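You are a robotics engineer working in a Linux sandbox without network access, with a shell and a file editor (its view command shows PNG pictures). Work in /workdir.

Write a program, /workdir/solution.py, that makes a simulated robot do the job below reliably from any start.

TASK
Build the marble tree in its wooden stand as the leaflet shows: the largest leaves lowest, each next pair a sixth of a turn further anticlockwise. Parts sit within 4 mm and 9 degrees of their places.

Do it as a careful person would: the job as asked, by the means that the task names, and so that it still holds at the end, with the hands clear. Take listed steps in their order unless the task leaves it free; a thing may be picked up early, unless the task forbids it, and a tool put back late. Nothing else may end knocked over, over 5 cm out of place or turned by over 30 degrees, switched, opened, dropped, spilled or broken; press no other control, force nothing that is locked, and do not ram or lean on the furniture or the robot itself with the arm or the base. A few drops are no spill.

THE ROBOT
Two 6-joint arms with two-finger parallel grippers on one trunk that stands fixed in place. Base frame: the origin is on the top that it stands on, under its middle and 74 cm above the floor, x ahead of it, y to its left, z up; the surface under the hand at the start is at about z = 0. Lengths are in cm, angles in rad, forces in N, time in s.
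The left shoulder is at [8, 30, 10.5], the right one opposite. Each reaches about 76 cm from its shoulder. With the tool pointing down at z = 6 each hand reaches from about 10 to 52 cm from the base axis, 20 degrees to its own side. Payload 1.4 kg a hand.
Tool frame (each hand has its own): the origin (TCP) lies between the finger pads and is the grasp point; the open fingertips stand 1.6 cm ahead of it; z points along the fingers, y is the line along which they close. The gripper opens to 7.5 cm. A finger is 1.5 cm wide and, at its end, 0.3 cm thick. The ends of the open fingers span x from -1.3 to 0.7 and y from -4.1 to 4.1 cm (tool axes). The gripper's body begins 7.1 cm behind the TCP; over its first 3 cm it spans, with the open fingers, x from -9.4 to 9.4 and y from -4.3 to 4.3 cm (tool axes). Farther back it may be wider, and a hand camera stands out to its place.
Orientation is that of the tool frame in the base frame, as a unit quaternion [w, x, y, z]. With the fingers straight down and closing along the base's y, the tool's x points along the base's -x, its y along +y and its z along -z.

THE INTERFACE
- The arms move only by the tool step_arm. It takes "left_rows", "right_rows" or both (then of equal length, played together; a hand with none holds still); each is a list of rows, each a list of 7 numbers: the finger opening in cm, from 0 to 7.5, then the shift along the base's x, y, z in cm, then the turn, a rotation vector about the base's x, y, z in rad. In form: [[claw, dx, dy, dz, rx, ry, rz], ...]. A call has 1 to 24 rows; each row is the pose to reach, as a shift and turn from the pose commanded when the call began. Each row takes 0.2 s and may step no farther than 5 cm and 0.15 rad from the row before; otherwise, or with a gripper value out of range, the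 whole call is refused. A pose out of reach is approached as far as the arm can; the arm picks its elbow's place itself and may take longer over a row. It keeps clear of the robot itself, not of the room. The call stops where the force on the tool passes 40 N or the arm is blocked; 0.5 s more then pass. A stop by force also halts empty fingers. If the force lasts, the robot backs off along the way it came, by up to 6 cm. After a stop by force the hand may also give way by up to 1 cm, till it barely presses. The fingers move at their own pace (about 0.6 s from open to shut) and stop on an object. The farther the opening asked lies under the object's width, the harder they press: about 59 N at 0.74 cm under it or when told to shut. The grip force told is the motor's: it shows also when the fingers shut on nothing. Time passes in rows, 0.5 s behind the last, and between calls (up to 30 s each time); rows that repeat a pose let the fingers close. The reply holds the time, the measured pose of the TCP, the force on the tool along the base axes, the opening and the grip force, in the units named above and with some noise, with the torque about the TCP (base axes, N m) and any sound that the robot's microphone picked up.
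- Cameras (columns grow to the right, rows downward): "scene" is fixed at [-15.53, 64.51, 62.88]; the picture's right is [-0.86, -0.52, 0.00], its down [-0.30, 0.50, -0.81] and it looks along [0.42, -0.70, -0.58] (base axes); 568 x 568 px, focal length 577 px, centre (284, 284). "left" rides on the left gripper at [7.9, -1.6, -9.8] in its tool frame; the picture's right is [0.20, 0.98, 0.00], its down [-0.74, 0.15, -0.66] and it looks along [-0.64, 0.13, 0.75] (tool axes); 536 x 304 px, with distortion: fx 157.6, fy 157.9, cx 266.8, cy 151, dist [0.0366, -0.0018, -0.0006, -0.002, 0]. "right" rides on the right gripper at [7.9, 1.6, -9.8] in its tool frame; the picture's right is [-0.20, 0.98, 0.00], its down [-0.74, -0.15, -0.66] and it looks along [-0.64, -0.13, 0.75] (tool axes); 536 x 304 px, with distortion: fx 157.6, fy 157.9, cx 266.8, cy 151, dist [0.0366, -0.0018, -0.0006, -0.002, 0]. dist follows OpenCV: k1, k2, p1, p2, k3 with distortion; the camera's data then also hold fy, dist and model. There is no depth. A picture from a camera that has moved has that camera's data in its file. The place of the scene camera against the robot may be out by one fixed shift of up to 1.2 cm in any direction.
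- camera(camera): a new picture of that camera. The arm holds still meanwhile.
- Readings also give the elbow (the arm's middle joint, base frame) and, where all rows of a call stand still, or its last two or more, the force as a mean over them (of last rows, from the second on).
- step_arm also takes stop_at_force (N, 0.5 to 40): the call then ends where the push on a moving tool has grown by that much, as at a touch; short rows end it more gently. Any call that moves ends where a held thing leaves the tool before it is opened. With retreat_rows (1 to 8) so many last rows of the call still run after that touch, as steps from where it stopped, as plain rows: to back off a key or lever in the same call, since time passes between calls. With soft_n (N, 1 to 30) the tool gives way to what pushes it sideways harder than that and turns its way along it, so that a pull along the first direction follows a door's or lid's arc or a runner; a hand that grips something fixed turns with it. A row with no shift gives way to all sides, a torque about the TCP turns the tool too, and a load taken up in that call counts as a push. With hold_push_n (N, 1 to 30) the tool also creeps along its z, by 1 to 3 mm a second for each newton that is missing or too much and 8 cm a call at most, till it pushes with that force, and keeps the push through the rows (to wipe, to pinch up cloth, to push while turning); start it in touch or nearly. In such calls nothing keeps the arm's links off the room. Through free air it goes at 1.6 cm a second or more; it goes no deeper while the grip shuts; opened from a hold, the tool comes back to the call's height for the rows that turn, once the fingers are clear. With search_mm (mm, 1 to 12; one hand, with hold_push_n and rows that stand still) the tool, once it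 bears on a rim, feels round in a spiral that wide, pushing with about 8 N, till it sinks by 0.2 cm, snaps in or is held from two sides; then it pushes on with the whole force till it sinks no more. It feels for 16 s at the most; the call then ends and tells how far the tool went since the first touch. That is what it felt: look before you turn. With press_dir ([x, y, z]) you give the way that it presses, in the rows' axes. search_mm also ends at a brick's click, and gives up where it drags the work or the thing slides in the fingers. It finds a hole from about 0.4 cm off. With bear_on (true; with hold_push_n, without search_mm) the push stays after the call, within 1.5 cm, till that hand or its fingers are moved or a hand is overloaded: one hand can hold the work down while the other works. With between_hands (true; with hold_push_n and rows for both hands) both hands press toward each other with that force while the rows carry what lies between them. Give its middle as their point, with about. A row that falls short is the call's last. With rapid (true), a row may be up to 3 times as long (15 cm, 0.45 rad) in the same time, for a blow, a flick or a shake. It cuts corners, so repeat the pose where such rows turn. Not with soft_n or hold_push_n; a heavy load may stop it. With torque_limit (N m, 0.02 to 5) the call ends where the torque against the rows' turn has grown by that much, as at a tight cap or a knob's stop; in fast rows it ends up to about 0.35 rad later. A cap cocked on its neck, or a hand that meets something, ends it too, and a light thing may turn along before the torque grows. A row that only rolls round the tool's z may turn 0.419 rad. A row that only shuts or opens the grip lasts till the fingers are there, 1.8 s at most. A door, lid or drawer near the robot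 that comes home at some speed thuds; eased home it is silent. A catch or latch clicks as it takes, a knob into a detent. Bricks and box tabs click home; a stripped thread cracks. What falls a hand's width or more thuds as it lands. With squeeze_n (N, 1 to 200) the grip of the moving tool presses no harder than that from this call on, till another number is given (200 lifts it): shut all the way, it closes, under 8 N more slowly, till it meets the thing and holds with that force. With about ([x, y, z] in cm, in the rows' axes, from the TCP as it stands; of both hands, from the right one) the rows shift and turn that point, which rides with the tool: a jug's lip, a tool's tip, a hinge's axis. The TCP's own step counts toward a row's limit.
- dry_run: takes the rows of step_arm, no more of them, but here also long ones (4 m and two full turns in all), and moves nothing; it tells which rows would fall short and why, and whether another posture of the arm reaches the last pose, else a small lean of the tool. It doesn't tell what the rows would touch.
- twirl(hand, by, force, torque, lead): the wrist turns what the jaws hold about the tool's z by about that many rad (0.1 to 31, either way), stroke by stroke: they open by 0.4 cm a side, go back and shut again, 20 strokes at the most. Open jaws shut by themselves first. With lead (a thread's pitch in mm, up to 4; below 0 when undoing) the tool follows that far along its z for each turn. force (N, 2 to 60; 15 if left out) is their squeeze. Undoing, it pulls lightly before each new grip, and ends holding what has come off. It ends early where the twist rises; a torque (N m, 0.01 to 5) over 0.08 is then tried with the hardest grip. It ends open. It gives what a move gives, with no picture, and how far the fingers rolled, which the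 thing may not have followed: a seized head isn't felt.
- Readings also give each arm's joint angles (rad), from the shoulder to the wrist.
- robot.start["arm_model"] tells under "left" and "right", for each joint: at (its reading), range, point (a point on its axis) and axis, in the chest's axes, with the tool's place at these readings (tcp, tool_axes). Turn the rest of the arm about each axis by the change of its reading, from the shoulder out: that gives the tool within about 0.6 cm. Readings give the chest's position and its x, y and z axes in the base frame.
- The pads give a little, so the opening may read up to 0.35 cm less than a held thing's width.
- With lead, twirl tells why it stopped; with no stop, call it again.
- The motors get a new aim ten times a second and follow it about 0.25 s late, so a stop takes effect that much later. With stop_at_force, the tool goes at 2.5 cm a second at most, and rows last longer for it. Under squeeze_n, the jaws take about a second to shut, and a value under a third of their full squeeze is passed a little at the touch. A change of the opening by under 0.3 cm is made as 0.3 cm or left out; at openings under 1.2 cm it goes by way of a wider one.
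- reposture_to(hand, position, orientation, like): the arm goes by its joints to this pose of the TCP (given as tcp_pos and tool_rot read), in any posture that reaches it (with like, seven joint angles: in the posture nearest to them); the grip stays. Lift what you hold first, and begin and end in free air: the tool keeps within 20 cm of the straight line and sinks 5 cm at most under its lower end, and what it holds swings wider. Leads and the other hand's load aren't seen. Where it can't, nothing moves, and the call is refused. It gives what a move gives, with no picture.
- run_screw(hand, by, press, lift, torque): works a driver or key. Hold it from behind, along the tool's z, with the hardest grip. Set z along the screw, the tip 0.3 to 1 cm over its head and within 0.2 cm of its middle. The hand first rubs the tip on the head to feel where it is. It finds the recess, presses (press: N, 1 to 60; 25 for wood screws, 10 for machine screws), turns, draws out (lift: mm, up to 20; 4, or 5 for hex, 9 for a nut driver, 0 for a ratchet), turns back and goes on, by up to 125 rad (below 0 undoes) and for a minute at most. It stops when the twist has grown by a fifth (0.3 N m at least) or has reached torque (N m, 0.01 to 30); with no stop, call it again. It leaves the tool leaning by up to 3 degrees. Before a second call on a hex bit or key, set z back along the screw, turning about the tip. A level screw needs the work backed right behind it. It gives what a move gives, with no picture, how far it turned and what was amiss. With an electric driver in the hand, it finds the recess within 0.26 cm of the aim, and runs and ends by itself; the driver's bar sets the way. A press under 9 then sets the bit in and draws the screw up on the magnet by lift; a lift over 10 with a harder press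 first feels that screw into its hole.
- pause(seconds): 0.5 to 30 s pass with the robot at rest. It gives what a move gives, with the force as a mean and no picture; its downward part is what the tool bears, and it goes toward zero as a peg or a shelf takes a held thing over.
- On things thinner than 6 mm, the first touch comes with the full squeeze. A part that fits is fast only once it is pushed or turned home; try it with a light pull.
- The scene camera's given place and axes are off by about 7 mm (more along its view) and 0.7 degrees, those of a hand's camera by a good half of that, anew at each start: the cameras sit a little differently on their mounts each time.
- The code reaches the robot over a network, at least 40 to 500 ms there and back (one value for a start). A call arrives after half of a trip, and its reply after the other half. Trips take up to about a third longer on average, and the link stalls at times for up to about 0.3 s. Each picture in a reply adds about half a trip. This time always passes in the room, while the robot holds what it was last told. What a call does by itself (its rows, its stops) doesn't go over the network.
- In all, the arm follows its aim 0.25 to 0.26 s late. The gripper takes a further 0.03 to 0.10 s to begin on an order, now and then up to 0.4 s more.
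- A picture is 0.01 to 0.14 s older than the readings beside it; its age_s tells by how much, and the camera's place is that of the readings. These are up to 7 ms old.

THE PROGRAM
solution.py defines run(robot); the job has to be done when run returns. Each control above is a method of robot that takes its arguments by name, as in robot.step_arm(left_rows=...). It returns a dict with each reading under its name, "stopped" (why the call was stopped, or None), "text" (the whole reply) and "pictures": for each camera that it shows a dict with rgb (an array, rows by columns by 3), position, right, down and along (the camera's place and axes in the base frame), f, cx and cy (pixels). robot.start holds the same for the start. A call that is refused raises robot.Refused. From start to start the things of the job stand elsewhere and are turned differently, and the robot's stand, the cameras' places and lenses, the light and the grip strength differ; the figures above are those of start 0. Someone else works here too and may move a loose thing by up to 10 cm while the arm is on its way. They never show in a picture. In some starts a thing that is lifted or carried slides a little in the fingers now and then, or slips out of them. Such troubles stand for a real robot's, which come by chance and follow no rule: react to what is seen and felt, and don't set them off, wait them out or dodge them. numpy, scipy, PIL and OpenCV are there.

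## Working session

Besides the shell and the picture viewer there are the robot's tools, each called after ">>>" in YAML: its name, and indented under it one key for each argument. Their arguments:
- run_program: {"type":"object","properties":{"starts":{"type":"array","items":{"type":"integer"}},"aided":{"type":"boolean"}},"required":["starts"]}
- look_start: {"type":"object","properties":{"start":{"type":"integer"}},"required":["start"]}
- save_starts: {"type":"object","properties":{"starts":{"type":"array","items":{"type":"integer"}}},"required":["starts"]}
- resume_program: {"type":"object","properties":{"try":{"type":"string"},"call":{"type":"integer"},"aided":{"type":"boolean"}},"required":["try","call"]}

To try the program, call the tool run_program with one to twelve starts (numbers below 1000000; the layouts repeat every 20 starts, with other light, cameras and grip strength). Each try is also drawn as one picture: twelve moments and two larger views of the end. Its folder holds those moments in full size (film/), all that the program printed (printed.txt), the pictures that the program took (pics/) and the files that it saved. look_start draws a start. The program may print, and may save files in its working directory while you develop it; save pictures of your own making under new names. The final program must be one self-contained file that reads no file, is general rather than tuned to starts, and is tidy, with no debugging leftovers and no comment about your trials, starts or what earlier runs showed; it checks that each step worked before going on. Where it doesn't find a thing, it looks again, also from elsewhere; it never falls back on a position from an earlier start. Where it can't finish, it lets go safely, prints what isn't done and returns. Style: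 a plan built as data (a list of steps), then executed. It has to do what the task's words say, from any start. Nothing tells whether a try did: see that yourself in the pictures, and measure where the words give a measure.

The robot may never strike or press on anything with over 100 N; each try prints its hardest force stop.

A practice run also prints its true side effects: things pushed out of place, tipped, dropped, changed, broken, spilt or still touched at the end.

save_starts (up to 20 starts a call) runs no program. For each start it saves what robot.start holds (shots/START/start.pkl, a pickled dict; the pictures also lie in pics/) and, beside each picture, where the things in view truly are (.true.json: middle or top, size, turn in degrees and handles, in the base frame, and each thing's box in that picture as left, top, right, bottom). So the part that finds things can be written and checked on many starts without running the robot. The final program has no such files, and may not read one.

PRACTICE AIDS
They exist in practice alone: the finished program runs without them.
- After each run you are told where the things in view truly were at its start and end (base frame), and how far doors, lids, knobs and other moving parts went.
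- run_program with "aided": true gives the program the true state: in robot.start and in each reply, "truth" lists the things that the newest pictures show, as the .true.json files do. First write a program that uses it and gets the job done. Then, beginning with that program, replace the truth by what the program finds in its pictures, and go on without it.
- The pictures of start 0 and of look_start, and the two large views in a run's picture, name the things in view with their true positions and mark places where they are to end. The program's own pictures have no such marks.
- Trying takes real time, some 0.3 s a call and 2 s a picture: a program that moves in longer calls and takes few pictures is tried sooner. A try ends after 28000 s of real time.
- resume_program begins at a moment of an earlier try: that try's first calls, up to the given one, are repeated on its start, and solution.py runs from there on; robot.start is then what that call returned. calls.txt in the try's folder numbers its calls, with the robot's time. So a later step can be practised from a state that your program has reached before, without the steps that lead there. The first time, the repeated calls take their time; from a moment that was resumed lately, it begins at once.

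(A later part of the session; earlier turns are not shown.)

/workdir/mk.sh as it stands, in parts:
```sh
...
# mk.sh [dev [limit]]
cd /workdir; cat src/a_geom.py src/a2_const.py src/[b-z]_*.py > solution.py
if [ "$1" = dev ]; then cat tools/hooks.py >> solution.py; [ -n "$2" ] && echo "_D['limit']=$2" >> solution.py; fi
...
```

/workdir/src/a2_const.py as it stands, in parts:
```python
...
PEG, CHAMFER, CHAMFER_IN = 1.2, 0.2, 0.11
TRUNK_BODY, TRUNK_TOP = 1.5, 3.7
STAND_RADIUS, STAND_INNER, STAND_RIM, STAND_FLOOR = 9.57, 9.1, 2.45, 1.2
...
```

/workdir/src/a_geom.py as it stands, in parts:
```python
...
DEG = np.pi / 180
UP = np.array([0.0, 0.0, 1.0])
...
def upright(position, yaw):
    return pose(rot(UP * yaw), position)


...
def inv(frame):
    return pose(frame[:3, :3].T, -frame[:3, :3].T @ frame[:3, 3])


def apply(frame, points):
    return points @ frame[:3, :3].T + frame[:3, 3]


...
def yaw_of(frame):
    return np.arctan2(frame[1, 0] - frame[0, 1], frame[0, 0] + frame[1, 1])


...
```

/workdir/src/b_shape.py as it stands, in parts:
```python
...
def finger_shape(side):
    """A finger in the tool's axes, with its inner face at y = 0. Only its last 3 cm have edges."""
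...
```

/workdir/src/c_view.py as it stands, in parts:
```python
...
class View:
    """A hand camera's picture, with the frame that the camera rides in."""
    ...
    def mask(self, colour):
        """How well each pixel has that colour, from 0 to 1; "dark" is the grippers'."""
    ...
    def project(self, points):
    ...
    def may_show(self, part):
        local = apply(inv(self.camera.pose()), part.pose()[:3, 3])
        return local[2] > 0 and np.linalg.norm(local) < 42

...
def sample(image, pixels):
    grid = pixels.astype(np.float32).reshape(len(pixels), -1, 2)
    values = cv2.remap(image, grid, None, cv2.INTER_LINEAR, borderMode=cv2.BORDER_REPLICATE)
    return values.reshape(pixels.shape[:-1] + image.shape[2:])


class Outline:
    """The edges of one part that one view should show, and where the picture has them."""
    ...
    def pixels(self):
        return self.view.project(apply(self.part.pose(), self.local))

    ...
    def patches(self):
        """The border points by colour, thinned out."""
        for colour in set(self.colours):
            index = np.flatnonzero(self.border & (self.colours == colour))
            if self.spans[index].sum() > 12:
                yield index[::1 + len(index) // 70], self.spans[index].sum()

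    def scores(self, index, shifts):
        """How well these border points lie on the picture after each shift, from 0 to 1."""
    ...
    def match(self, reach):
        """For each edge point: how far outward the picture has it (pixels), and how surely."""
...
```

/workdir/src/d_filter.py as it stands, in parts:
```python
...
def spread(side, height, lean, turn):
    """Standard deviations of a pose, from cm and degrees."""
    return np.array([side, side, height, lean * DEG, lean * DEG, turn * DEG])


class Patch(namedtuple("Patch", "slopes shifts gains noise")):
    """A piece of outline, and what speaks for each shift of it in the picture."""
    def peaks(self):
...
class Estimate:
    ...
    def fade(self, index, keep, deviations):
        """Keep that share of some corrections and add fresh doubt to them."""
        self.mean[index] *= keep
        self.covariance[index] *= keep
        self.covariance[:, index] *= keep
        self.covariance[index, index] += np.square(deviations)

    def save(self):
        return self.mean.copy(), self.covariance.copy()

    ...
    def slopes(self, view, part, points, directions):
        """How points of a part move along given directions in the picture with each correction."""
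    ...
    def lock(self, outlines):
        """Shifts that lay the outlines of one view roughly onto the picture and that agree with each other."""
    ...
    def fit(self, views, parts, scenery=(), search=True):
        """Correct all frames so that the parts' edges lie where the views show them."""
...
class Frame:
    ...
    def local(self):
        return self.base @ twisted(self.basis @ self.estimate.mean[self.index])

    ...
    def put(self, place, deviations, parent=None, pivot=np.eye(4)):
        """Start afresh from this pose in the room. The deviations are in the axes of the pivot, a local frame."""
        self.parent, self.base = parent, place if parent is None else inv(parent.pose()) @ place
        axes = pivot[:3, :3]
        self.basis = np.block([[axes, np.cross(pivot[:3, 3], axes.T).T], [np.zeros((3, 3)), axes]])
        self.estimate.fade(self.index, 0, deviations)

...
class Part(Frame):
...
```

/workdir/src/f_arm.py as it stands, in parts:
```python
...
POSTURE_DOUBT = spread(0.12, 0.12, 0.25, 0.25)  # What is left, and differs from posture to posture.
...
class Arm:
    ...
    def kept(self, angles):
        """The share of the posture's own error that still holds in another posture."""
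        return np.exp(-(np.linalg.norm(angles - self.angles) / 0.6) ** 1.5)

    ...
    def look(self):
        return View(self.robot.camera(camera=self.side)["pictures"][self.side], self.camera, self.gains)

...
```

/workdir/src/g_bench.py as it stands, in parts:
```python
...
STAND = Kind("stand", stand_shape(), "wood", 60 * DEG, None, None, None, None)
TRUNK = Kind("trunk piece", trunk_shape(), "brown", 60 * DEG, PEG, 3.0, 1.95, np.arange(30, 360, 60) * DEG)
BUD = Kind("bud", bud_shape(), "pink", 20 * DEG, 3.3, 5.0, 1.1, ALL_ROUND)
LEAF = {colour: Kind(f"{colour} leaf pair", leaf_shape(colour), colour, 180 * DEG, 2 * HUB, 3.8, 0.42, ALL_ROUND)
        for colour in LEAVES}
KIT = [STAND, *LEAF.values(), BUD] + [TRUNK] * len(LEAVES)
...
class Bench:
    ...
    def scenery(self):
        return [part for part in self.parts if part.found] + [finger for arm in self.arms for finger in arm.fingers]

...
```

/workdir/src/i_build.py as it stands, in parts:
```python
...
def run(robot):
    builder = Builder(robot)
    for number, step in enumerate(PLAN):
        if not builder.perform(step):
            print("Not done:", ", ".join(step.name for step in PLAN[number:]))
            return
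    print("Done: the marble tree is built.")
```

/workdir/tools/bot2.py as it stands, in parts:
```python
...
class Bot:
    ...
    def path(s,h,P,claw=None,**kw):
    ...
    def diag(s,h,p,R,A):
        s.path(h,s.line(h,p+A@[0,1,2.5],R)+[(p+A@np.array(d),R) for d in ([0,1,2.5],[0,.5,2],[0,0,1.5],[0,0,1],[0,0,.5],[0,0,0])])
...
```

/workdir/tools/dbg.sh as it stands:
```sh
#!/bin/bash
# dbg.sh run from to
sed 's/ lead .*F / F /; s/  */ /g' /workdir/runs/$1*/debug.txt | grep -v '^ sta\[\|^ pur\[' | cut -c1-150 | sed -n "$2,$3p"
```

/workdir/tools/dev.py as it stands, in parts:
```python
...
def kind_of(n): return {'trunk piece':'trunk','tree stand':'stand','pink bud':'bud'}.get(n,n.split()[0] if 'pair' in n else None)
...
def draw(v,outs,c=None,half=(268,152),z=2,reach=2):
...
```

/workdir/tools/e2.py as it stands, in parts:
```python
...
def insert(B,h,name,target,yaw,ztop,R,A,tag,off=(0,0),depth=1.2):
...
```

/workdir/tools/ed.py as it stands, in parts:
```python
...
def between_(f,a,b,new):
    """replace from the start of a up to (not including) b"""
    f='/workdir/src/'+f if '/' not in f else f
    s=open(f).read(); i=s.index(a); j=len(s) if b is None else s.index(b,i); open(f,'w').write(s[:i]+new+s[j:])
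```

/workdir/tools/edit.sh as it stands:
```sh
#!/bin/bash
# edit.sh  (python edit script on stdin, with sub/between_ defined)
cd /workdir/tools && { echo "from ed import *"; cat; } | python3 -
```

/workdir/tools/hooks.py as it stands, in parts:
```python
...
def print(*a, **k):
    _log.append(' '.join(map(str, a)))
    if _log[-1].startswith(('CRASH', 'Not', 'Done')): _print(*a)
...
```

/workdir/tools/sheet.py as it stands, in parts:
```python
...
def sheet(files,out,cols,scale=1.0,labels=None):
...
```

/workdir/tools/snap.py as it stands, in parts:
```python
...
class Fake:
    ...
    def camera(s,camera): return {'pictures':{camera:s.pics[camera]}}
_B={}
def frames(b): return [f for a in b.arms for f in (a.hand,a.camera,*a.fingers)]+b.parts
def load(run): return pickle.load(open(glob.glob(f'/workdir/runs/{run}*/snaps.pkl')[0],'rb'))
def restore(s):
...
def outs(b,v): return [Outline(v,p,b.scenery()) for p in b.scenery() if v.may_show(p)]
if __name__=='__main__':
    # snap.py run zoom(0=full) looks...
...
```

View /workdir/view/a.png

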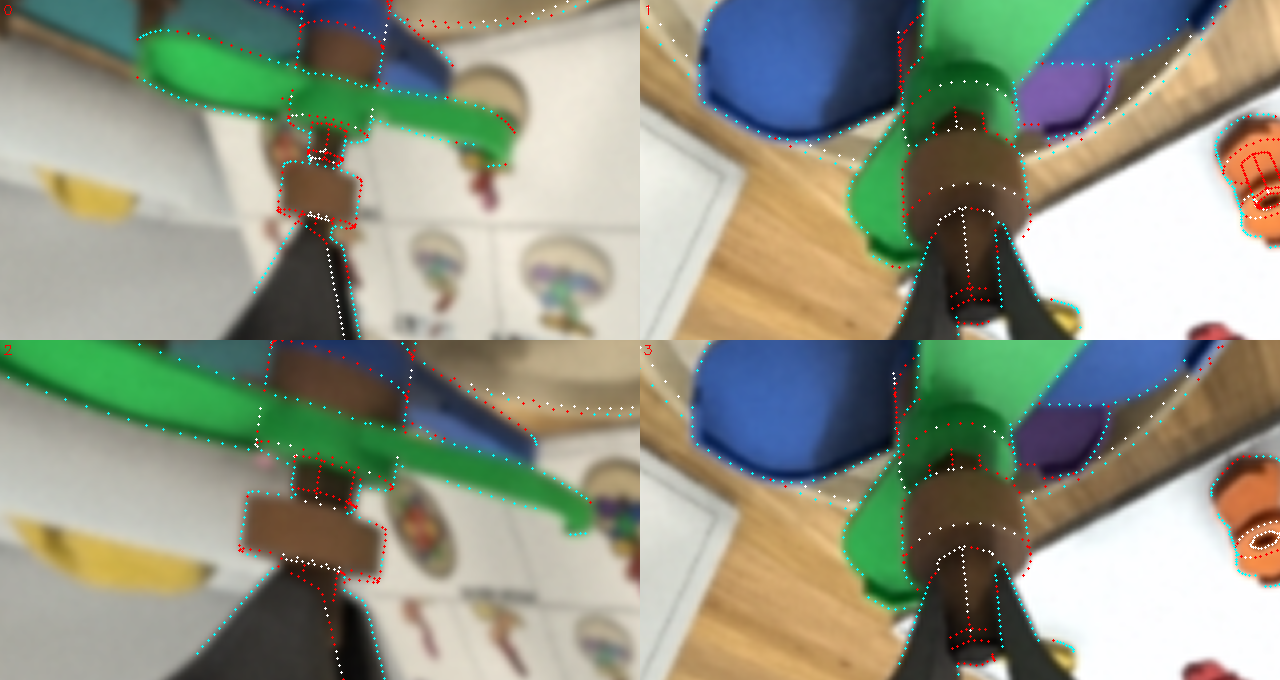

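```bash
cd /workdir && tools/edit.sh <<'E'
sub('a2_const.py','TRUNK_BODY, TRUNK_TOP = 1.5, 3.7','TRUNK_BODY, TRUNK_TOP = 1.4, 3.7')
E
cat > tools/lab.py <<'E'
# lab.py run... : registers the run's pictures against the true poses -> view/lab_RUN.pkl
from snap import *
def K(n):
    kd=kind_of(n); return kd and ({'trunk':TRUNK,'stand':STAND,'bud':BUD}.get(kd) or LEAF[kd])
def make(run):
    S=load(run); out=[]; est=None; known={}; prev={}
    for li,s in enumerate(S):
        b,arms,T=restore(s); guess={p:p.pose() for p in b.parts if p.found}; held=[a.held for a in b.arms if a.held]
        if est is not None: b.estimate.restore(est)
        for a in b.arms:
            if a.side in prev:
                keep=a.kept(prev[a.side]); b.estimate.fade(a.hand.index[-6:],keep,POSTURE_DOUBT*np.sqrt(1-keep**2))
            prev[a.side]=a.angles
        now={}
        for t in T:
            k=K(t['name'])
            if k and t['tilt']<6: now[(k.name,tuple(t['centre']))]=(k,t)
        L=[(k,upright(np.array(t['centre'])-UP*k.shape.points[:,2].max()/2,t['yaw']*DEG),t['tilt']) for k,t in now.values()]
        for p in b.tree[1:]:
            if p.kind is TRUNK and not any(k is TRUNK and abs(P[2,3]-guess[p][2,3])<.8 and np.hypot(*(P-guess[p])[:2,3])<2 for k,P,_ in L) and 'stand' in known:
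                L.append((TRUNK,upright([*known['stand'][:2,3],1.58+2.59*(b.tree.index(p)//2)],yaw_of(known['stand'])),0))
        if not any(k is STAND for k,_,_ in L) and 'stand' in known: L.append((STAND,known['stand'],0))
        for p in b.parts: p.found=False
        for k,P,tilt in L:
            c=[p for p in b.parts if p.kind is k and not p.found]
            if not c: continue
            if k is STAND: P[2,3]=0; known['stand']=P
            c[0].put(P,spread(.035,.035,max(tilt,.1),.4)); c[0].found=True
        views=[a.look() for a in arms]; sg=b.estimate.fit(views,b.scenery()); est=b.estimate.save()
        for v,a in zip(views,arms):
            out.append(dict(run=run,look=li,side=a.side,pic=_B['r'].pics[a.side],gains=a.gains,cam=v.camera.pose(),pair=len(arms)==2,holds=bool(a.held),
                            parts=[(p.kind.name if p.kind else ('f+' if p.shape.points[:,1].mean()>0 else 'f-'),p.pose()) for p in b.scenery()]))
    pickle.dump(out,open(f'/workdir/view/lab_{run}.pkl','wb')); print(run,len(out))
from snap import _B
class Fix:
    def __init__(s,P,name=None):
        s.P=P
        if name:
            s.kind={k.name:k for k in KIT}.get(name); s.shape=s.kind.shape if s.kind else FS[name]; s.colour=s.kind.colour if s.kind else 'dark'
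    def pose(s): return s.P
    may_hide=Part.may_hide
FS={'f+':finger_shape(1),'f-':finger_shape(-1)}
def opened(d): return View(d['pic'],Fix(d['cam']),d['gains']),[Fix(P,n) for n,P in d['parts']]
def labs(pat='*'): return [d for f in sorted(glob.glob(f'/workdir/view/lab_{pat}.pkl')) for d in pickle.load(open(f,'rb'))]
if __name__=='__main__':
    for r in sys.argv[1:]: make(r)
E
time (python3 tools/lab.py 020_start0 020_start2 020_start4 & python3 tools/lab.py 020_start1 020_start3 020_start12; wait)
python3 - <<'E'
import sys; sys.path.insert(0,'tools')
from lab import *
D=labs(); r=np.random.default_rng(1); ims=[]
for d in [d for d in D if d['run']=='020_start2'][15:17]+[D[i] for i in r.integers(0,len(D),4)]:
    v,P=opened(d); ims.append(draw(v,[Outline(v,p,P) for p in P if v.may_show(p)],(268,100),(200,100),1.6))
sheet(ims,'view/a.png',2)
E
```

```text
020_start0 110
020_start2 34
020_start4 125
020_start1 126
020_start3 150
020_start12 126
real	3m35.303s
user	6m51.675s
sys	0m0.932s
```

View /workdir/view/a.png

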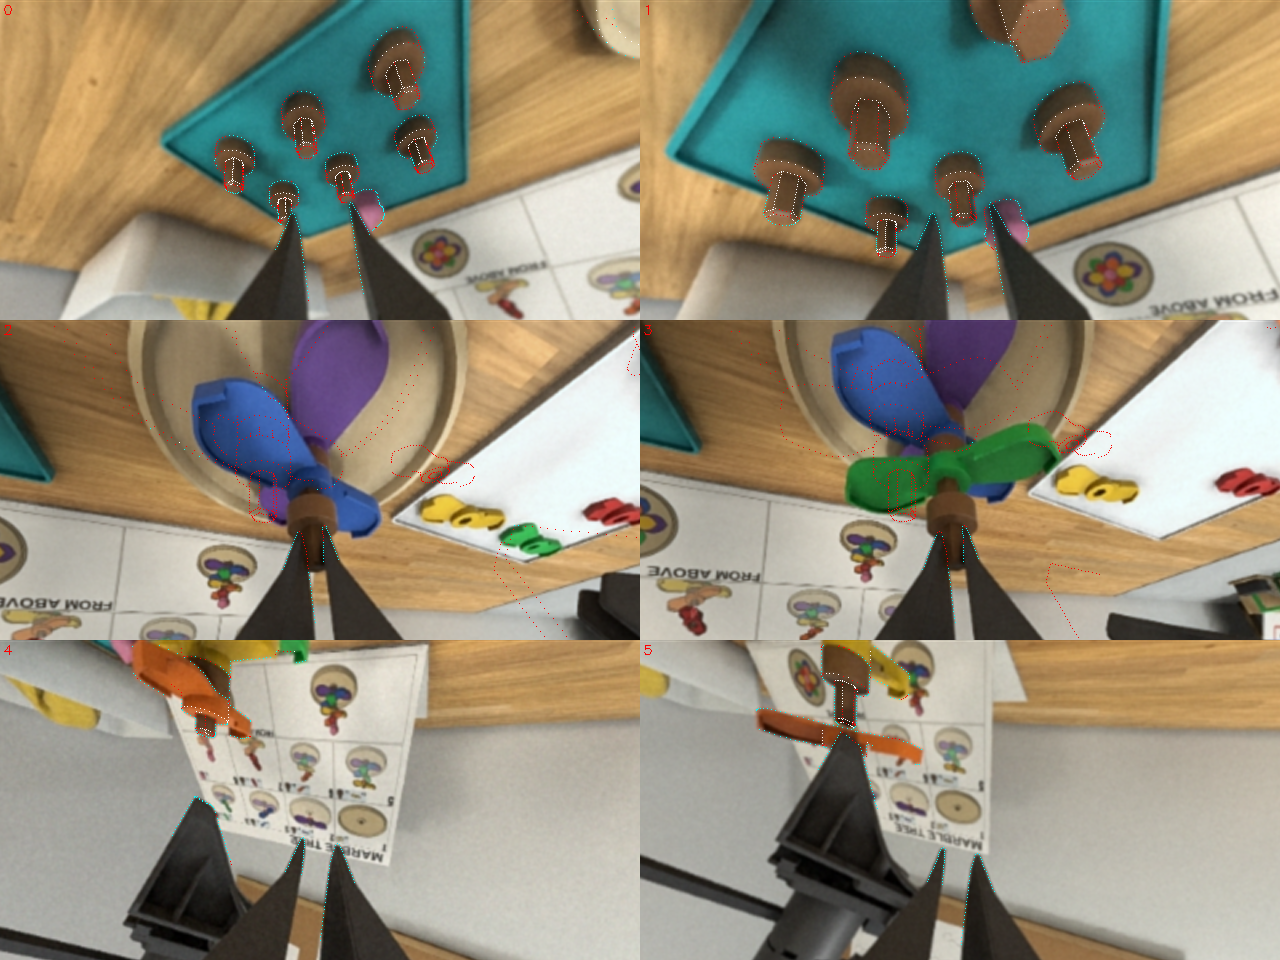

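```bash
cd /workdir && cat > tools/lab2.py <<'E'
# samples along the borders of brown things -> view/brown.pkl
from lab import *
import collections
out=[]; st=collections.defaultdict(list)
for d in labs():
    v,P=opened(d); O=[Outline(v,p,P) for p in P if v.may_show(p)]; O=[o for o in O if len(o)]
    # mask-free quality: share of border with a gradient peak within 1 px
    num=den=0
    for o in O:
        if o.part.colour in('dark','wood'): continue
        px=o.pixels()[:,None]+np.arange(-3,3.1,.5)[:,None]*o.normals[:,None]; pr=sample(v.image,px); sl=np.linalg.norm(pr[:,2:]-pr[:,:-2],axis=2); w=o.spans*o.border
        num+=w@(abs(sl.argmax(1)-5)<=2); den+=w.sum()
    q=num/max(den,1); st[d['run'],d['side']].append(q)
    if q<.62 or den<80: continue
    B=[(o.pixels()[i],o.normals[i],o.spans[i],np.full(i.sum(),np.linalg.norm((o.part.P-d['cam'])[:3,3]))) for o in O for i in [o.border&(o.colours=='brown')] if i.any()]
    near=np.zeros((304,536),np.uint8)
    for p in P:
        if p.colour in('brown','wood') and apply(inv(d['cam']),p.P[:3,3])[2]>0:
            cv2.fillConvexPoly(near,cv2.convexHull(v.project(apply(p.P,p.shape.points[p.shape.colours=='brown'])).clip(-999,999).astype(np.int32)),1)
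    d.update(q=q,near=cv2.dilate(near,np.ones((7,7))),edge=[np.concatenate(x) for x in zip(*B)] if B else None); out.append(d)
for k,q in st.items(): print(k,len(q),np.percentile(q,[10,50,90]))
pickle.dump(out,open('view/brown.pkl','wb')); print(len(out))
E
time python3 tools/lab2.py
```

```text
('020_start0', 'left') 50 [0.81 0.86 0.95]
('020_start0', 'right') 60 [0.82 0.86 0.96]
('020_start1', 'left') 59 [0.71 0.81 0.89]
('020_start1', 'right') 67 [0.31 0.36 0.42]
('020_start12', 'left') 59 [0.71 0.81 0.89]
('020_start12', 'right') 67 [0.31 0.36 0.42]
('020_start2', 'left') 13 [0.92 0.94 0.96]
('020_start2', 'right') 21 [0.9  0.96 0.98]
('020_start3', 'left') 71 [0.79 0.85 0.92]
('020_start3', 'right') 79 [0.81 0.88 0.96]
('020_start4', 'left') 54 [0.76 0.84 0.94]
('020_start4', 'right') 71 [0.84 0.88 0.95]
532
real	0m27.112s
user	0m25.496s
sys	0m1.469s
```

```bash
cd /workdir && sed -i "s#glob.glob(f'/workdir/runs/{run}\*/snaps.pkl')\[0\]#sorted(glob.glob(f'/workdir/runs/{run}*/snaps.pkl'))[0]#" tools/snap.py && sed -i 's#/workdir/runs/$1\*/debug.txt#$(ls -d /workdir/runs/$1* | head -1)/debug.txt#' tools/dbg.sh && (python3 tools/lab.py 020_start1 & python3 - <<'E'
import sys; sys.path.insert(0,'tools')
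from lab import *
D=[d for d in labs('020_start12') if d['side']=='right']; ims=[]
for d in D[:4]:
    v,P=opened(d); ims.append(draw(v,[Outline(v,p,P) for p in P if v.may_show(p)],(268,100),(268,100),1.2))
sheet(ims,'view/a.png',2)
E
wait); head -14 runs/020_start12/debug.txt | cut -c1-420
```

```text
020_start1 136
== find the parts call0 t=None real=0
  look#0 call3 l sta?0.19 pur0.99 blu0.96 gre0.95 yel0.98 ora0.97 red0.96 tru?0.22
      pur[-0.43  0.11  0.01 -1.28] blu[-0.21  0.22  0.02 -1.32] gre[-0.19 -0.01 -0.   -1.38] yel[-0.41 -0.02 -0.   -1.47] ora[-0.44  0.27 -0.01 -1.46] red[-0.19  0.15 -0.01 -1.37]
  look#1 call6 r sta0.64 bud1.00 tru0.76 tru0.75 tru0.86 tru0.87 tru0.71 tru?0.16
      sta[-0.31  0.35 -0.05 -0.98] pur[-0.43  0.11  0.01 -1.28] blu[-0.21  0.22  0.02 -1.32] gre[-0.19 -0.01 -0.   -1.38] yel[-0.41 -0.02 -0.   -1.47] ora[-0.44  0.27 -0.01 -1.46] red[-0.19  0.15 -0.01 -1.37] bud[ 1.32  0.52 -0.05  0.  ] tru[ 1.11 -0.11 -0.05 -7.23] tru[ 1.44 -0.15 -0.05  7.54] tru[ 1.53  0.21 -0.05 12.66] tru[  1.22   0.26  -0.05 -20.48] tru[ 0.89  0.36 -0.05 22.15]
  look#2 call8 r sta0.75 ora1.00 bud0.95 tru0.76 tru0.81 tru0.86
      sta[ 0.38  0.45 -0.04 -0.97] pur[-0.22  0.19  0.01 -0.02] blu[-0.3   0.18  0.02 -0.06] gre[-0.26  0.27 -0.01 -0.12] yel[-0.15  0.22 -0.   -0.22] ora[-0.21  0.15 -0.02 -0.16] red[-0.31  0.27 -0.01 -0.11] bud[ 1.13  0.36 -0.05  0.  ] tru[ 0.97  0.11 -0.05 -8.24] tru[ 1.08  0.06 -0.05  6.39] tru[ 1.15  0.23 -0.05 11.94] tru[  1.03   0.31  -0.06 -20.38] tru[ 0.92  0.39 -0.06 20.83] tru[ 0.79  0.28 -0.05 28.06]
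== measure the stand call8 t=12.2 real=16
  look#3 call10 r sta0.89 pur0.89 yel0.90 ora0.85
      sta[ 0.4   0.36 -0.04 -0.81] pur[-0.09  0.24 -0.    0.62] blu[-0.3   0.2   0.02  0.41] gre[-0.24  0.42 -0.    0.38] yel[ 0.02  0.34 -0.01 -0.02] ora[-0.09  0.15 -0.    0.24] red[-0.32  0.36 -0.01  0.38] bud[ 1.01  0.29 -0.05  0.  ] tru[ 0.89  0.09 -0.05 -8.1 ] tru[ 0.98  0.05 -0.05  6.24] tru[ 1.03  0.21 -0.06 11.8 ] tru[  0.93   0.27  -0.06 -20.49] tru[ 0.85  0.32 -0.06 20.88] tru[ 0.72  0.24 -0.05 27.93]
  look#4 call12 r sta0.91 pur0.93 gre1.00 yel0.84
      sta[ 0.42  0.34 -0.03  1.08] pur[-0.11  0.27  0.    0.83] blu[-0.36  0.21  0.02  0.6 ] gre[-0.29  0.47 -0.02  0.52] yel[ 0.03  0.39 -0.02 -0.06] ora[-0.1   0.15  0.01  0.43] red[-0.38  0.39 -0.01  0.57] bud[ 1.03  0.28 -0.05  0.  ] tru[ 0.91  0.08 -0.05 -8.05] tru[ 1.    0.04 -0.05  6.25] tru[ 1.05  0.2  -0.06 11.8 ] tru[  0.95   0.25  -0.06 -20.5 ] tru[ 0.88  0.3  -0.06 20.92] tru[ 0.75  0.21 -0.05 27.94]
  look#5 call14 r sta0.93 pur0.91 yel0.94 ora0.84
      sta[ 0.42  0.33 -0.03  1.08] pur[-0.12  0.29  0.    0.86] blu[-0.37  0.23  0.02  0.6 ] gre[-0.3   0.49 -0.02  0.55] yel[ 0.02  0.4  -0.02 -0.05] ora[-0.11  0.17  0.    0.45] red[-0.4   0.41 -0.01  0.58] bud[ 1.03  0.3  -0.06  0.  ] tru[ 0.92  0.07 -0.05 -7.96] tru[ 1.01  0.05 -0.05  6.24] tru[ 1.05  0.21 -0.06 11.76] tru[  0.95   0.25  -0.06 -20.5 ] tru[ 0.88  0.3  -0.06 20.97] tru[ 0.76  0.2  -0.05 27.97]
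```

View /workdir/view/a.png

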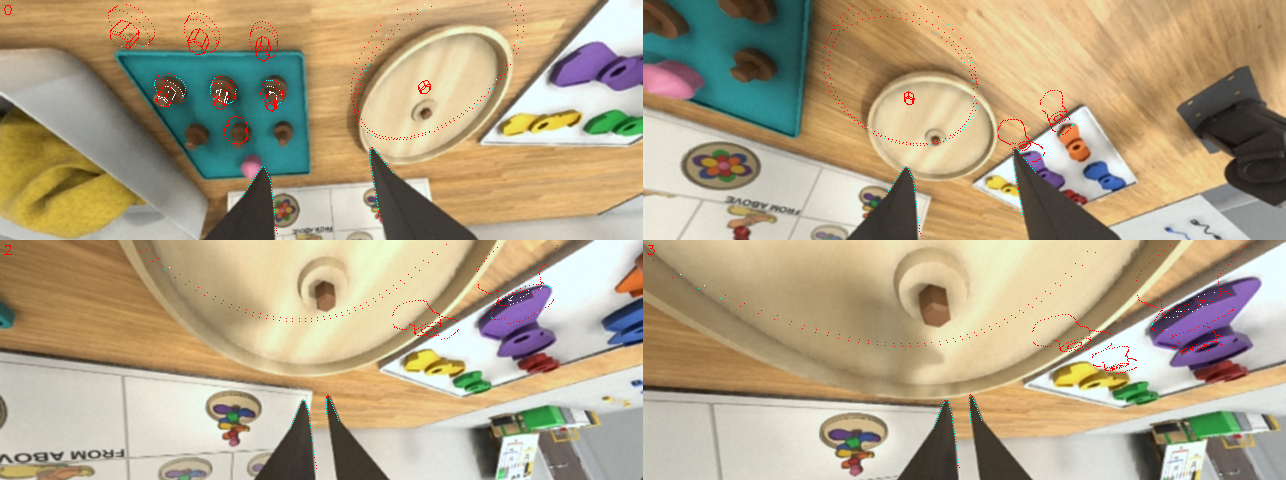

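```bash
cd /workdir && python3 - <<'E'
import sys; sys.path.insert(0,'tools')
from lab import *
d=[d for d in labs('020_start12') if d['side']=='right'][0]
S=load('020_start12'); b,arms,T=restore(S[1]); a=arms[0]
for p in b.parts: p.found=False
for n,P in d['parts']:
    c=[p for p in b.parts if p.kind.name==n and not p.found]
    if c: c[0].put(P,spread(.035,.035,.1,.4)); c[0].found=True
v=a.look(); O=[o for o in outs(b,v) if o.spans@o.border>12]; im=draw(v,O,(268,100),(268,100),1.2)
e=b.estimate; print('cam',e.mean[a.camera.index],np.sqrt(np.diag(e.covariance))[a.camera.index])
for o in O:
    for index,length in o.patches():
        mid=apply(o.part.pose(),np.tile(o.local[index].mean(0),(2,1))); sl=e.slopes(v,o.part,mid,np.eye(2)); C=sl@e.covariance@sl.T
        st=np.arange(-40,41,2); sh=np.stack(np.meshgrid(st,st),-1).reshape(-1,2); g=o.scores(index,sh); pk=list(Patch(sl,sh,g-.3,0).peaks())
        print(o.part.colour,v.project(mid[0]),round(length),np.sqrt(np.diag(C)),[(tuple(sh[k].tolist()),round(float(g[k]),2)) for k in pk])
print([t[1] for t in e.lock(O)])
cv2.imwrite('view/a.png',im)
E
```

```text
cam [ 0.31 -0.14  0.23  0.    0.    0.  ] [0.09 0.09 0.09 0.01 0.01 0.01]
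wood [356.67  95.42] 32 [12.11  8.24] [((-2, -2), 0.65)]
wood [351.08  80.78] 122 [12.34  8.57] [((2, 10), 0.49), ((6, 0), 0.48), ((12, -6), 0.43)]
pink [207.21 132.32] 70 [8.95 7.21] [((2, 6), 0.65), ((0, 12), 0.4)]
brown [230.26  68.26] 78 [11.08  8.25] [((0, 4), 0.33)]
brown [184.84  66.6 ] 86 [12.36  9.29] [((2, 14), 0.35), ((2, 8), 0.35)]
brown [135.89  64.35] 98 [15.08 10.98] [((6, 18), 0.33), ((2, 12), 0.33)]
brown [235.04 106.38] 64 [9.26 7.02] [((-6, -28), 0.64), ((-34, 8), 0.51), ((2, 4), 0.32)]
brown [197.71 105.61] 70 [10.17  7.72] [((-12, -28), 0.76), ((-34, 10), 0.51), ((32, -30), 0.5)]
brown [158.5  104.84] 77 [12.04  8.83] [((-20, -26), 0.69), ((26, -26), 0.58), ((2, 10), 0.37)]
dark [313.5  145.41] 93 [0.3  0.61] [((2, 4), 0.86), ((0, -2), 0.67), ((4, 16), 0.64)]
dark [221.21 160.11] 91 [0.22 0.49] [((0, 0), 0.82), ((-2, 6), 0.62), ((0, 12), 0.54)]
[array([ -6, -28]), array([1, 2]), array([-1,  2]), array([-12, -28]), array([-20, -26])]
```

View /workdir/view/a.png

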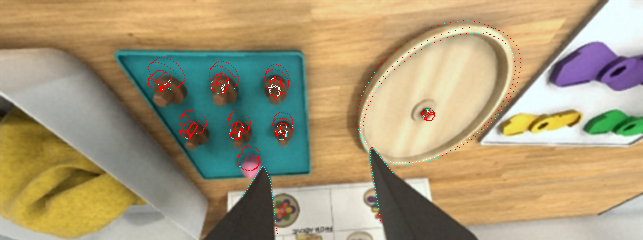

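```bash
cd /workdir && python3 tools/lab2.py | tail -1 && cat > tools/lab3.py <<'E'
from lab import *
D=pickle.load(open('view/brown.pkl','rb')); r=np.random.default_rng(0); X=[];Y=[];G=[]
def feats(im):
    L=np.log(im+8); red,blue,val=L[...,0]-L[...,1],L[...,2]-L[...,1],L.max(2); F=[red,blue,val]
    for s in (1.5,3,6): F+=[cv2.GaussianBlur(f,(0,0),s) for f in (red,blue,val)]
    F+=[cv2.GaussianBlur(np.minimum(red,0),(0,0),s) for s in (2,4)]+[cv2.GaussianBlur(np.maximum(blue,0),(0,0),s) for s in (2,4)]
    F+=[cv2.dilate(red,np.ones((k,k))) for k in (3,5)]+[cv2.dilate(val,np.ones((k,k))) for k in (5,11)]
    return np.dstack(F)
for d in D:
    v=View(d['pic'],Fix(d['cam']),d['gains']); F=feats(v.image); g=int(d['run'].split('start')[1])*2+(d['side']=='right')
    def add(px,y):
        px=np.clip(px,0,[535,303]); X.append(np.stack([sample(np.ascontiguousarray(F[...,k]),px) for k in range(F.shape[2])],1)); Y.append(np.full(len(px),y)); G.append(np.full(len(px),g))
    if d['edge']:
        p,n,s,dist=d['edge']; i=r.choice(len(p),min(300,int(s.sum())+1),p=s/s.sum()); add(p[i]-1.6*n[i],1); add(p[i]+1.6*n[i],0)
    px=r.integers(0,[536,230],(3000,2)); f=F[px[:,1],px[:,0]]; px=px[(d['near'][px[:,1],px[:,0]]==0)&(f[:,0]>-.15)&(f[:,1]<-.05)&(f[:,2]<5.2)]
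    if len(px): add(px.astype(float),2)
pickle.dump((np.vstack(X),np.concatenate(Y),np.concatenate(G)),open('view/bx.pkl','wb'))
E
python3 tools/lab3.py; python3 - <<'E'
import pickle,numpy as np,cv2
X,Y,G=pickle.load(open('/workdir/view/bx.pkl','rb')); print(np.bincount(Y))
def plot(a,b,ra,rb):
    H=[np.histogram2d(X[Y==y,b],X[Y==y,a],bins=130,range=[rb,ra])[0][::-1] for y in (2,1,0)]
    im=np.dstack([np.clip(np.log1p(h)*55,0,255) for h in H]).astype(np.uint8); im=cv2.resize(im,None,fx=3,fy=3,interpolation=0)
    x=int(390*(0-ra[0])/(ra[1]-ra[0])); im[:,x]=120; return im
cv2.imwrite('/workdir/view/a.png',np.hstack([plot(0,2,(-.7,.8),(3,5.6)),plot(0,1,(-.7,.8),(-1.1,.4)),plot(1,2,(-1.1,.4),(3,5.6))]))
E
```

```text
609
[ 83759  83759 621934]
```

View /workdir/view/a.png

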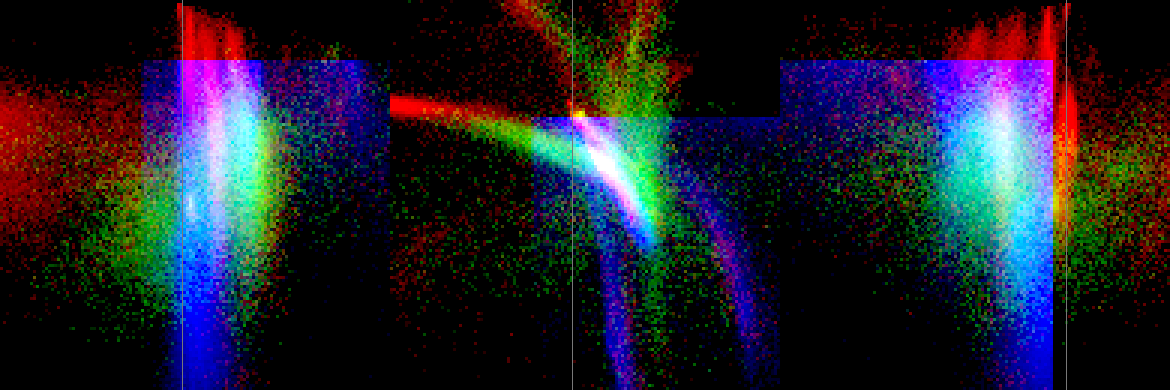

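```bash
cd /workdir && cat > tools/lab4.py <<'E'
import pickle,numpy as np,sys
np.set_printoptions(precision=2,suppress=True,linewidth=200)
X,Y,G=pickle.load(open('/workdir/view/bx.pkl','rb')); r=np.random.default_rng(0)
keep=(Y<2)|(r.random(len(Y))<.25); X,Y,G=X[keep],Y[keep],G[keep]
def ramp(v,m,w): return np.clip((v-m)/w+.5,0,1)
def rep(n,m,s=slice(None)):
    y,g=Y[s],G[s]; print(n,'inner %.2f outer %.2f far %.3f'%tuple(m[y==k].mean() for k in (1,0,2)),'worst inner',np.array([m[(y==1)&(g==k)].mean() for k in np.unique(g)]))
def mlp(cols,H,tr,it=4000):
    Z=X[:,cols]; Z=(Z-Z.mean(0))/Z.std(0); P=[r.normal(size=(len(cols),H))*.5,np.zeros(H),r.normal(size=H)*.3,np.zeros(1)]; M=[0*p for p in P]; V=[0*p for p in P]; I=np.flatnonzero(tr)
    for t in range(1,it):
        i=r.choice(I,1024); h=np.tanh(Z[i]@P[0]+P[1]); o=1/(1+np.exp(-(h@P[2]+P[3]))); e=(o-(Y[i]==1))/1024; dh=np.outer(e,P[2])*(1-h*h)
        for k,g in enumerate([Z[i].T@dh,dh.sum(0),h.T@e,e.sum(keepdims=True)]):
            M[k]=.9*M[k]+.1*g; V[k]=.99*V[k]+.01*g*g; P[k]-=.02*(1-t/it)*M[k]/np.sqrt(V[k]/(1-.99**t)+1e-12)
    return 1/(1+np.exp(-(np.tanh(Z@P[0]+P[1])@P[2]+P[3])))
if __name__=='__main__':
    red,blue,val=X[:,0],X[:,1],np.exp(X[:,2])-8
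    lit=ramp(red-.0009*np.maximum(val-70,0),.18,.08)*ramp(-blue,.08,.08); sh=.7*ramp(-val,-62,16)*ramp(-blue,.17,.08)*ramp(red,-.2,.1)
    rep('now',np.maximum(lit,sh)*ramp(-red,-.47,.1)*ramp(blue,-.72,.12))
    for n,c in [('pix',[0,1,2]),('+b1.5',[0,1,2,3,4,5]),('+b3',[0,1,2,6,7,8]),('+b6',[0,1,2,9,10,11]),('+cool2',[0,1,2,12,14]),('+cool4',[0,1,2,13,15]),('+dil',[0,1,2,16,17,18,19]),('all',list(range(20)))]:
        m=np.zeros(len(Y))
        for f in (0,1): te=(G//2%2)==f; m[te]=mlp(c,12,~te)[te]
        rep(n,m>.5)
E
time python3 tools/lab4.py
```

```text
now inner 0.52 outer 0.04 far 0.130 worst inner [0.37 0.36 0.61 0.61 0.76 0.17 0.64 0.49 0.67 0.47 0.67]
pix inner 0.78 outer 0.08 far 0.036 worst inner [0.68 0.73 0.91 0.84 0.74 0.51 0.82 0.83 0.85 0.76 0.79]
+b1.5 inner 0.87 outer 0.04 far 0.022 worst inner [0.74 0.89 0.89 0.9  0.96 0.9  0.85 0.89 0.89 0.89 0.81]
+b3 inner 0.87 outer 0.04 far 0.023 worst inner [0.75 0.91 0.87 0.89 0.95 0.94 0.87 0.89 0.89 0.89 0.82]
+b6 inner 0.86 outer 0.05 far 0.023 worst inner [0.72 0.89 0.86 0.9  0.91 0.93 0.87 0.9  0.88 0.87 0.8 ]
+cool2 inner 0.87 outer 0.05 far 0.023 worst inner [0.75 0.89 0.87 0.9  0.8  0.9  0.86 0.89 0.86 0.9  0.83]
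+cool4 inner 0.86 outer 0.05 far 0.023 worst inner [0.73 0.9  0.87 0.89 0.8  0.91 0.83 0.88 0.88 0.91 0.83]
+dil inner 0.88 outer 0.06 far 0.021 worst inner [0.76 0.88 0.93 0.95 0.96 0.89 0.86 0.88 0.89 0.9  0.81]
all inner 0.90 outer 0.05 far 0.013 worst inner [0.8  0.93 0.93 0.93 0.96 0.94 0.89 0.93 0.92 0.92 0.83]
real	0m19.200s
user	0m20.851s
sys	0m0.505s
```

```bash
cd /workdir && cat > tools/lab5.py <<'E'
from lab import *
import collections
D=pickle.load(open('view/brown.pkl','rb')); R=collections.defaultdict(list)
for d in D[::2]:
    v,P=opened(d)
    for p in P:
        if v.may_show(p):
            o=Outline(v,p,P)
            for c in set(o.colours):
                i=o.border&(o.colours==c); px=o.pixels()[i]; n=o.normals[i]; w=o.spans[i]
                if w.sum()>10:
                    off,tr=o.match(2)
                    R[c,d['run'][9:]+d['side'][0]].append([w.sum(),w@sample(v.mask(c),px-1.6*n),w@sample(v.mask(c),px+1.6*n),w@((abs(off)<1.2)&(tr>.2))[i]])
for c in sorted({k[0] for k in R}):
    A={k[1]:np.sum(x,0) for k,x in R.items() if k[0]==c}; T=sum(A.values())
    print(f'{c:7}',T[1:]/T[0],'inner',np.array([a[1]/a[0] for a in A.values()]),'conf',np.array([a[3]/a[0] for a in A.values()]).min().round(2))
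E
python3 tools/lab5.py
```

```text
blue    [0.9  0.05 0.86] inner [0.85 0.85 0.94 0.96 0.93 0.75 1.   0.95 0.88 0.99 0.86] conf 0.81
brown   [0.5  0.04 0.66] inner [0.46 0.34 0.42 0.6  0.67 0.21 0.64 0.52 0.78 0.47 0.89] conf 0.4
dark    [0.94 0.14 0.9 ] inner [0.88 0.95 0.97 0.93 0.85 0.9  0.88 0.95 0.91 0.97 0.97] conf 0.71
green   [0.92 0.06 0.9 ] inner [0.96 0.96 0.99 0.93 1.   1.   0.86 0.97 0.82] conf 0.85
orange  [0.77 0.07 0.87] inner [0.84 0.6  0.85 0.78 0.94 0.91 0.61 0.87 0.88 0.86 0.68] conf 0.8
pink    [0.63 0.   0.78] inner [0.67 0.13 0.7  0.68 0.74 0.67 0.52] conf 0.16
purple  [0.77 0.02 0.77] inner [0.74 0.88 0.64 0.93 0.71 0.99 0.81 0.84 0.9  0.91 0.79] conf 0.64
red     [0.86 0.05 0.91] inner [0.73 0.75 0.91 0.93 0.97 0.97 0.87 0.89 0.77] conf 0.87
wood    [0.81 0.45 0.69] inner [0.94 0.86 0.91 0.75 0.77 0.87 0.74 0.85 0.62 0.82 0.7 ] conf 0.52
yellow  [0.83 0.04 0.9 ] inner [0.74 0.79 0.84 0.83 0.95 0.96 0.65 0.86 0.87 0.85 0.72] conf 0.81
```

```bash
cd /workdir && cat > tools/lab6.py <<'E'
# learns limits (product of sigmoids) for a colour.  lab6.py colour K sigma
from lab import *
col,K,sig=sys.argv[1],int(sys.argv[2]),float(sys.argv[3]); r=np.random.default_rng(0)
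def feats(im):
    L=np.log(im+8); F=np.dstack([L[...,0]-L[...,1],L[...,2]-L[...,1],L.max(2)-4.5]); return np.dstack([F,F-cv2.GaussianBlur(F,(0,0),sig)])
import os
fn=f'view/x_{col}_{sig}.pkl'
if not os.path.exists(fn):
  X=[];Y=[];G=[]
  for d in pickle.load(open('view/brown.pkl','rb')):
    v,P=opened(d); F=feats(v.image); g=int(d['run'].split('start')[1])*2+(d['side']=='right'); F1,F2=np.ascontiguousarray(F[...,:3]),np.ascontiguousarray(F[...,3:])
    def add(px,y): px=np.clip(px,0,[535,303]); X.append(np.c_[sample(F1,px),sample(F2,px)]); Y.append(np.full(len(px),y)); G.append(np.full(len(px),g))
    near=np.zeros((304,536),np.uint8)
    for p in P:
        if col in p.shape.colours and apply(inv(d['cam']),p.P[:3,3])[2]>0:
            cv2.fillConvexPoly(near,cv2.convexHull(v.project(apply(p.P,p.shape.points[p.shape.colours==col])).clip(-999,999).astype(np.int32)),1)
            if v.may_show(p):
                o=Outline(v,p,P); i=o.border&(o.colours==col); s=o.spans[i]
                if s.sum()>10:
                    j=r.choice(i.sum(),int(s.sum()),p=s/s.sum()); px,n=o.pixels()[i][j],o.normals[i][j]; add(px-1.6*n,1); add(px+1.6*n,0)
                    if s.sum()>60 and p.colour==col: add((px-r.uniform(2.5,4,(len(px),1))*n)[::3],3)
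    near=cv2.dilate(near,np.ones((7,7))); px=r.integers(0,[536,230],(3000,2)); px=px[near[px[:,1],px[:,0]]==0]; f=F[px[:,1],px[:,0]]
    hard=(f[:,0]>-.15)&(f[:,1]<-.05)&(f[:,2]<.7) if col=='brown' else (f[:,0]>-.1)&(f[:,1]>-.15)&(f[:,0]+f[:,1]>.1)
    add(px[r.random(len(px))<np.where(hard,.25 if col=='brown' else .5,.02)].astype(float),2)
  pickle.dump((np.vstack(X),np.concatenate(Y),np.concatenate(G)),open(fn,'wb'))
X,Y,G=pickle.load(open(fn,'rb')); pos=Y%2==1; print(np.bincount(Y))
def model(W,X): return (1/(1+np.exp(-np.clip(np.c_[X,np.ones(len(X))]@W,-30,30))))
def train(tr,seed,it=5000):
    r=np.random.default_rng(seed); sd=np.array([.15,.15,.4,.15,.1,.15,1]); mu=X[pos].mean(0); W=r.normal(size=(7,K))*.5; W[6]=2; M=V=0*W
    I=[np.flatnonzero(tr&pos),np.flatnonzero(tr&(Y==0)),np.flatnonzero(tr&(Y==2))]
    for t in range(1,it):
        i=np.concatenate([r.choice(a,n) for a,n in zip(I,(400,300,400))]); x=X[i]+r.normal(size=(len(i),6))*[.02,.025,.1,0,0,0]; z=np.c_[x-mu,np.ones(len(i))]/sd
        s=1/(1+np.exp(-np.clip(z@W,-30,30))); o=s.prod(1,keepdims=True); y=pos[i,None]; q=.02+.96*o
        g=z.T@(-(y/q-(1-y)/(1-q))*.96*o*(1-s))/len(i)+1e-4*W
        M=.9*M+.1*g; V=.99*V+.01*g*g; W=W-.05*(1-t/it)*M/np.sqrt(V/(1-.99**t)+1e-12)
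    W=W/sd[:,None]; W[6]-=mu@W[:6]; o=.02+.96*model(W,X[tr]).prod(1); return -np.log(o[pos[tr]]).mean()-np.log(1-o[~pos[tr]]).mean(),W
def rep(n,m): print(n,'inner %.2f deep %.2f outer %.2f far %.3f'%tuple(m[Y==k].mean() for k in (1,3,0,2)),np.array([m[(Y==1)&(G==k)].mean() for k in np.unique(G[Y==1])]))
m=np.zeros(len(Y))
for f in (0,1): te=(G//2%2)==f; m[te]=model(min((train(~te,s,2000) for s in range(2)),key=lambda x:x[0])[1],X[te]).prod(1)
rep('cv',m>.5); W=min((train(Y>=0,s) for s in range(4)),key=lambda x:x[0])[1]; rep('all',model(W,X).prod(1)>.5); rep('rounded',model(W.round(),X).prod(1)>.5); print(W.T.round(1).tolist())
E
(python3 tools/lab6.py brown 4 2.5; python3 tools/lab6.py brown 3 2.5; python3 tools/lab6.py brown 5 2.5) > /tmp/o1 & python3 tools/lab6.py pink 3 2.5; wait; cat /tmp/o1
```

```text
[11851 11851 60150  3295]
cv inner 0.95 deep 1.00 outer 0.01 far 0.027 [0.94 0.99 1.   0.93 1.   1.   0.96 0.99 0.9 ]
all inner 0.96 deep 1.00 outer 0.01 far 0.025 [0.95 0.99 1.   0.94 1.   1.   0.96 1.   0.94]
rounded inner 0.97 deep 1.00 outer 0.01 far 0.024 [0.95 0.99 1.   0.94 1.   1.   0.96 1.   0.94]
[[13.7, 19.6, -0.1, 22.8, 19.0, -0.1, -4.0], [10.7, -22.9, 0.8, 31.8, -26.8, 7.4, 2.4], [-14.7, 19.5, -0.4, -12.3, 4.6, 7.6, 10.0]]
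[ 94555  94555 178386  23792]
cv inner 0.84 deep 0.91 outer 0.04 far 0.065 [0.73 0.87 0.81 0.89 0.97 0.82 0.8  0.88 0.88 0.84 0.81]
all inner 0.87 deep 0.93 outer 0.04 far 0.067 [0.76 0.9  0.85 0.9  0.96 0.92 0.83 0.89 0.88 0.87 0.82]
rounded inner 0.89 deep 0.94 outer 0.05 far 0.085 [0.79 0.92 0.88 0.92 0.97 0.93 0.84 0.9  0.89 0.89 0.84]
[[-20.5, -5.3, -3.0, -10.9, -11.6, -0.7, 9.2], [1.6, -5.1, -0.4, 23.4, 1.0, 11.5, 2.6], [21.1, 10.4, -8.3, 31.9, 4.4, -13.5, -0.0], [6.0, -2.3, 4.2, 28.9, -7.0, -13.2, -0.4]]
[ 94555  94555 178386  23792]
cv inner 0.83 deep 0.91 outer 0.04 far 0.070 [0.71 0.86 0.8  0.88 0.96 0.82 0.8  0.89 0.87 0.82 0.8 ]
all inner 0.86 deep 0.92 outer 0.04 far 0.066 [0.73 0.89 0.85 0.89 0.96 0.9  0.83 0.89 0.88 0.86 0.8 ]
rounded inner 0.85 deep 0.92 outer 0.03 far 0.064 [0.73 0.89 0.83 0.88 0.97 0.9  0.83 0.89 0.87 0.85 0.8 ]
[[-20.3, -5.4, -3.1, -11.2, -12.2, 0.3, 9.1], [5.0, -3.5, 3.3, 33.7, -3.4, -3.3, -0.6], [21.0, 10.1, -8.2, 31.5, 4.1, -13.0, -0.1]]
[ 94555  94555 178386  23792]
cv inner 0.84 deep 0.91 outer 0.04 far 0.066 [0.74 0.87 0.82 0.89 0.96 0.82 0.81 0.88 0.89 0.84 0.82]
all inner 0.87 deep 0.93 outer 0.04 far 0.068 [0.76 0.9  0.85 0.91 0.97 0.92 0.83 0.89 0.89 0.88 0.83]
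rounded inner 0.85 deep 0.91 outer 0.03 far 0.055 [0.73 0.88 0.81 0.88 0.95 0.9  0.8  0.87 0.87 0.86 0.81]
[[-20.6, -5.2, -2.8, -11.1, -11.5, -0.9, 9.3], [-1.7, -3.3, 3.1, 13.8, -6.2, 6.5, 4.5], [21.4, 11.5, -8.3, 30.8, 3.9, -14.8, 0.4], [6.8, -2.0, 3.8, 29.6, -6.5, -13.9, -0.7], [4.6, -5.1, -3.2, 24.4, 5.5, 10.4, 2.0]]
```

```bash
cd /workdir && tools/edit.sh <<'E'
between_('a2_const.py','# Colour:',None,'''# Colour: (hue, its tolerance, least and greatest saturation).
COLOURS = {
    "purple": (268, 22, 0.22, 1.1), "blue": (218, 20, 0.3, 1.1), "green": (135, 28, 0.28, 1.1),
    "yellow": (50, 9, 0.5, 1.1), "orange": (22, 10, 0.55, 1.1), "red": (0, 12, 0.4, 1.1),
    "wood": (40, 14, 0.1, 0.44), "table": (34, 12, 0.3, 0.72),
}
# Weak colours take on what is near them, so each is told by three limits. A limit weighs a pixel's redness,
# blueness and brightness (logarithms), then how these stand out from its surroundings, and adds a constant.
WEAK_COLOURS = {
    "brown": [(-20, -5, -3, -11, -12, 0, 9), (5, -3.5, 3, 34, -3, -3, -0.6), (21, 10, -8, 31, 4, -13, -0.1)],
    "pink": [(14, 20, 0, 23, 19, 0, -4), (11, -23, 1, 32, -27, 7, 2.4), (-15, 20, 0, -12, 5, 8, 10)],
}
''')
between_('c_view.py','            elif colour == "brown"','            else:\n                middle','''            elif colour in WEAK_COLOURS:
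                red, green, blue = cv2.split(np.log(self.image + 8))
                tone = np.dstack([red - green, blue - green, np.maximum.reduce([red, green, blue]) - 4.5])
                traits = np.dstack([tone, tone - cv2.GaussianBlur(tone, (0, 0), 2.5), np.ones_like(hue)])
                mask = ramp(traits @ np.transpose(WEAK_COLOURS[colour]), 0, 5).prod(2)
''')
E
python3 tools/lab5.py | grep 'brown\|pink'; python3 - <<'E'
import sys; sys.path.insert(0,'tools')
from lab import *
D=pickle.load(open('view/brown.pkl','rb')); ims=[]
for run,look,side in [('020_start2',16,'right'),('020_start0',60,'right'),('020_start1',9,'left'),('020_start4',0,'left')]:
    d=min((d for d in D if d['run']==run and d['side']==side),key=lambda d:abs(d['look']-look)); v,P=opened(d)
    ims.append(np.hstack([np.clip(v.image[:200,:,::-1],0,255).astype(np.uint8),(np.dstack([v.mask('pink'),v.mask('brown'),np.maximum(v.mask('pink'),v.mask('brown'))])[:200]*255).astype(np.uint8)]))
cv2.imwrite('view/a.png',np.vstack(ims))
E
```

```text
brown   [0.81 0.06 0.88] inner [0.83 0.72 0.94 0.78 0.8  0.86 0.91 0.82 0.8  0.79 0.91] conf 0.81
pink    [0.92 0.01 0.93] inner [0.95 0.62 0.99 0.97 0.99 0.91 0.87] conf 0.61
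```

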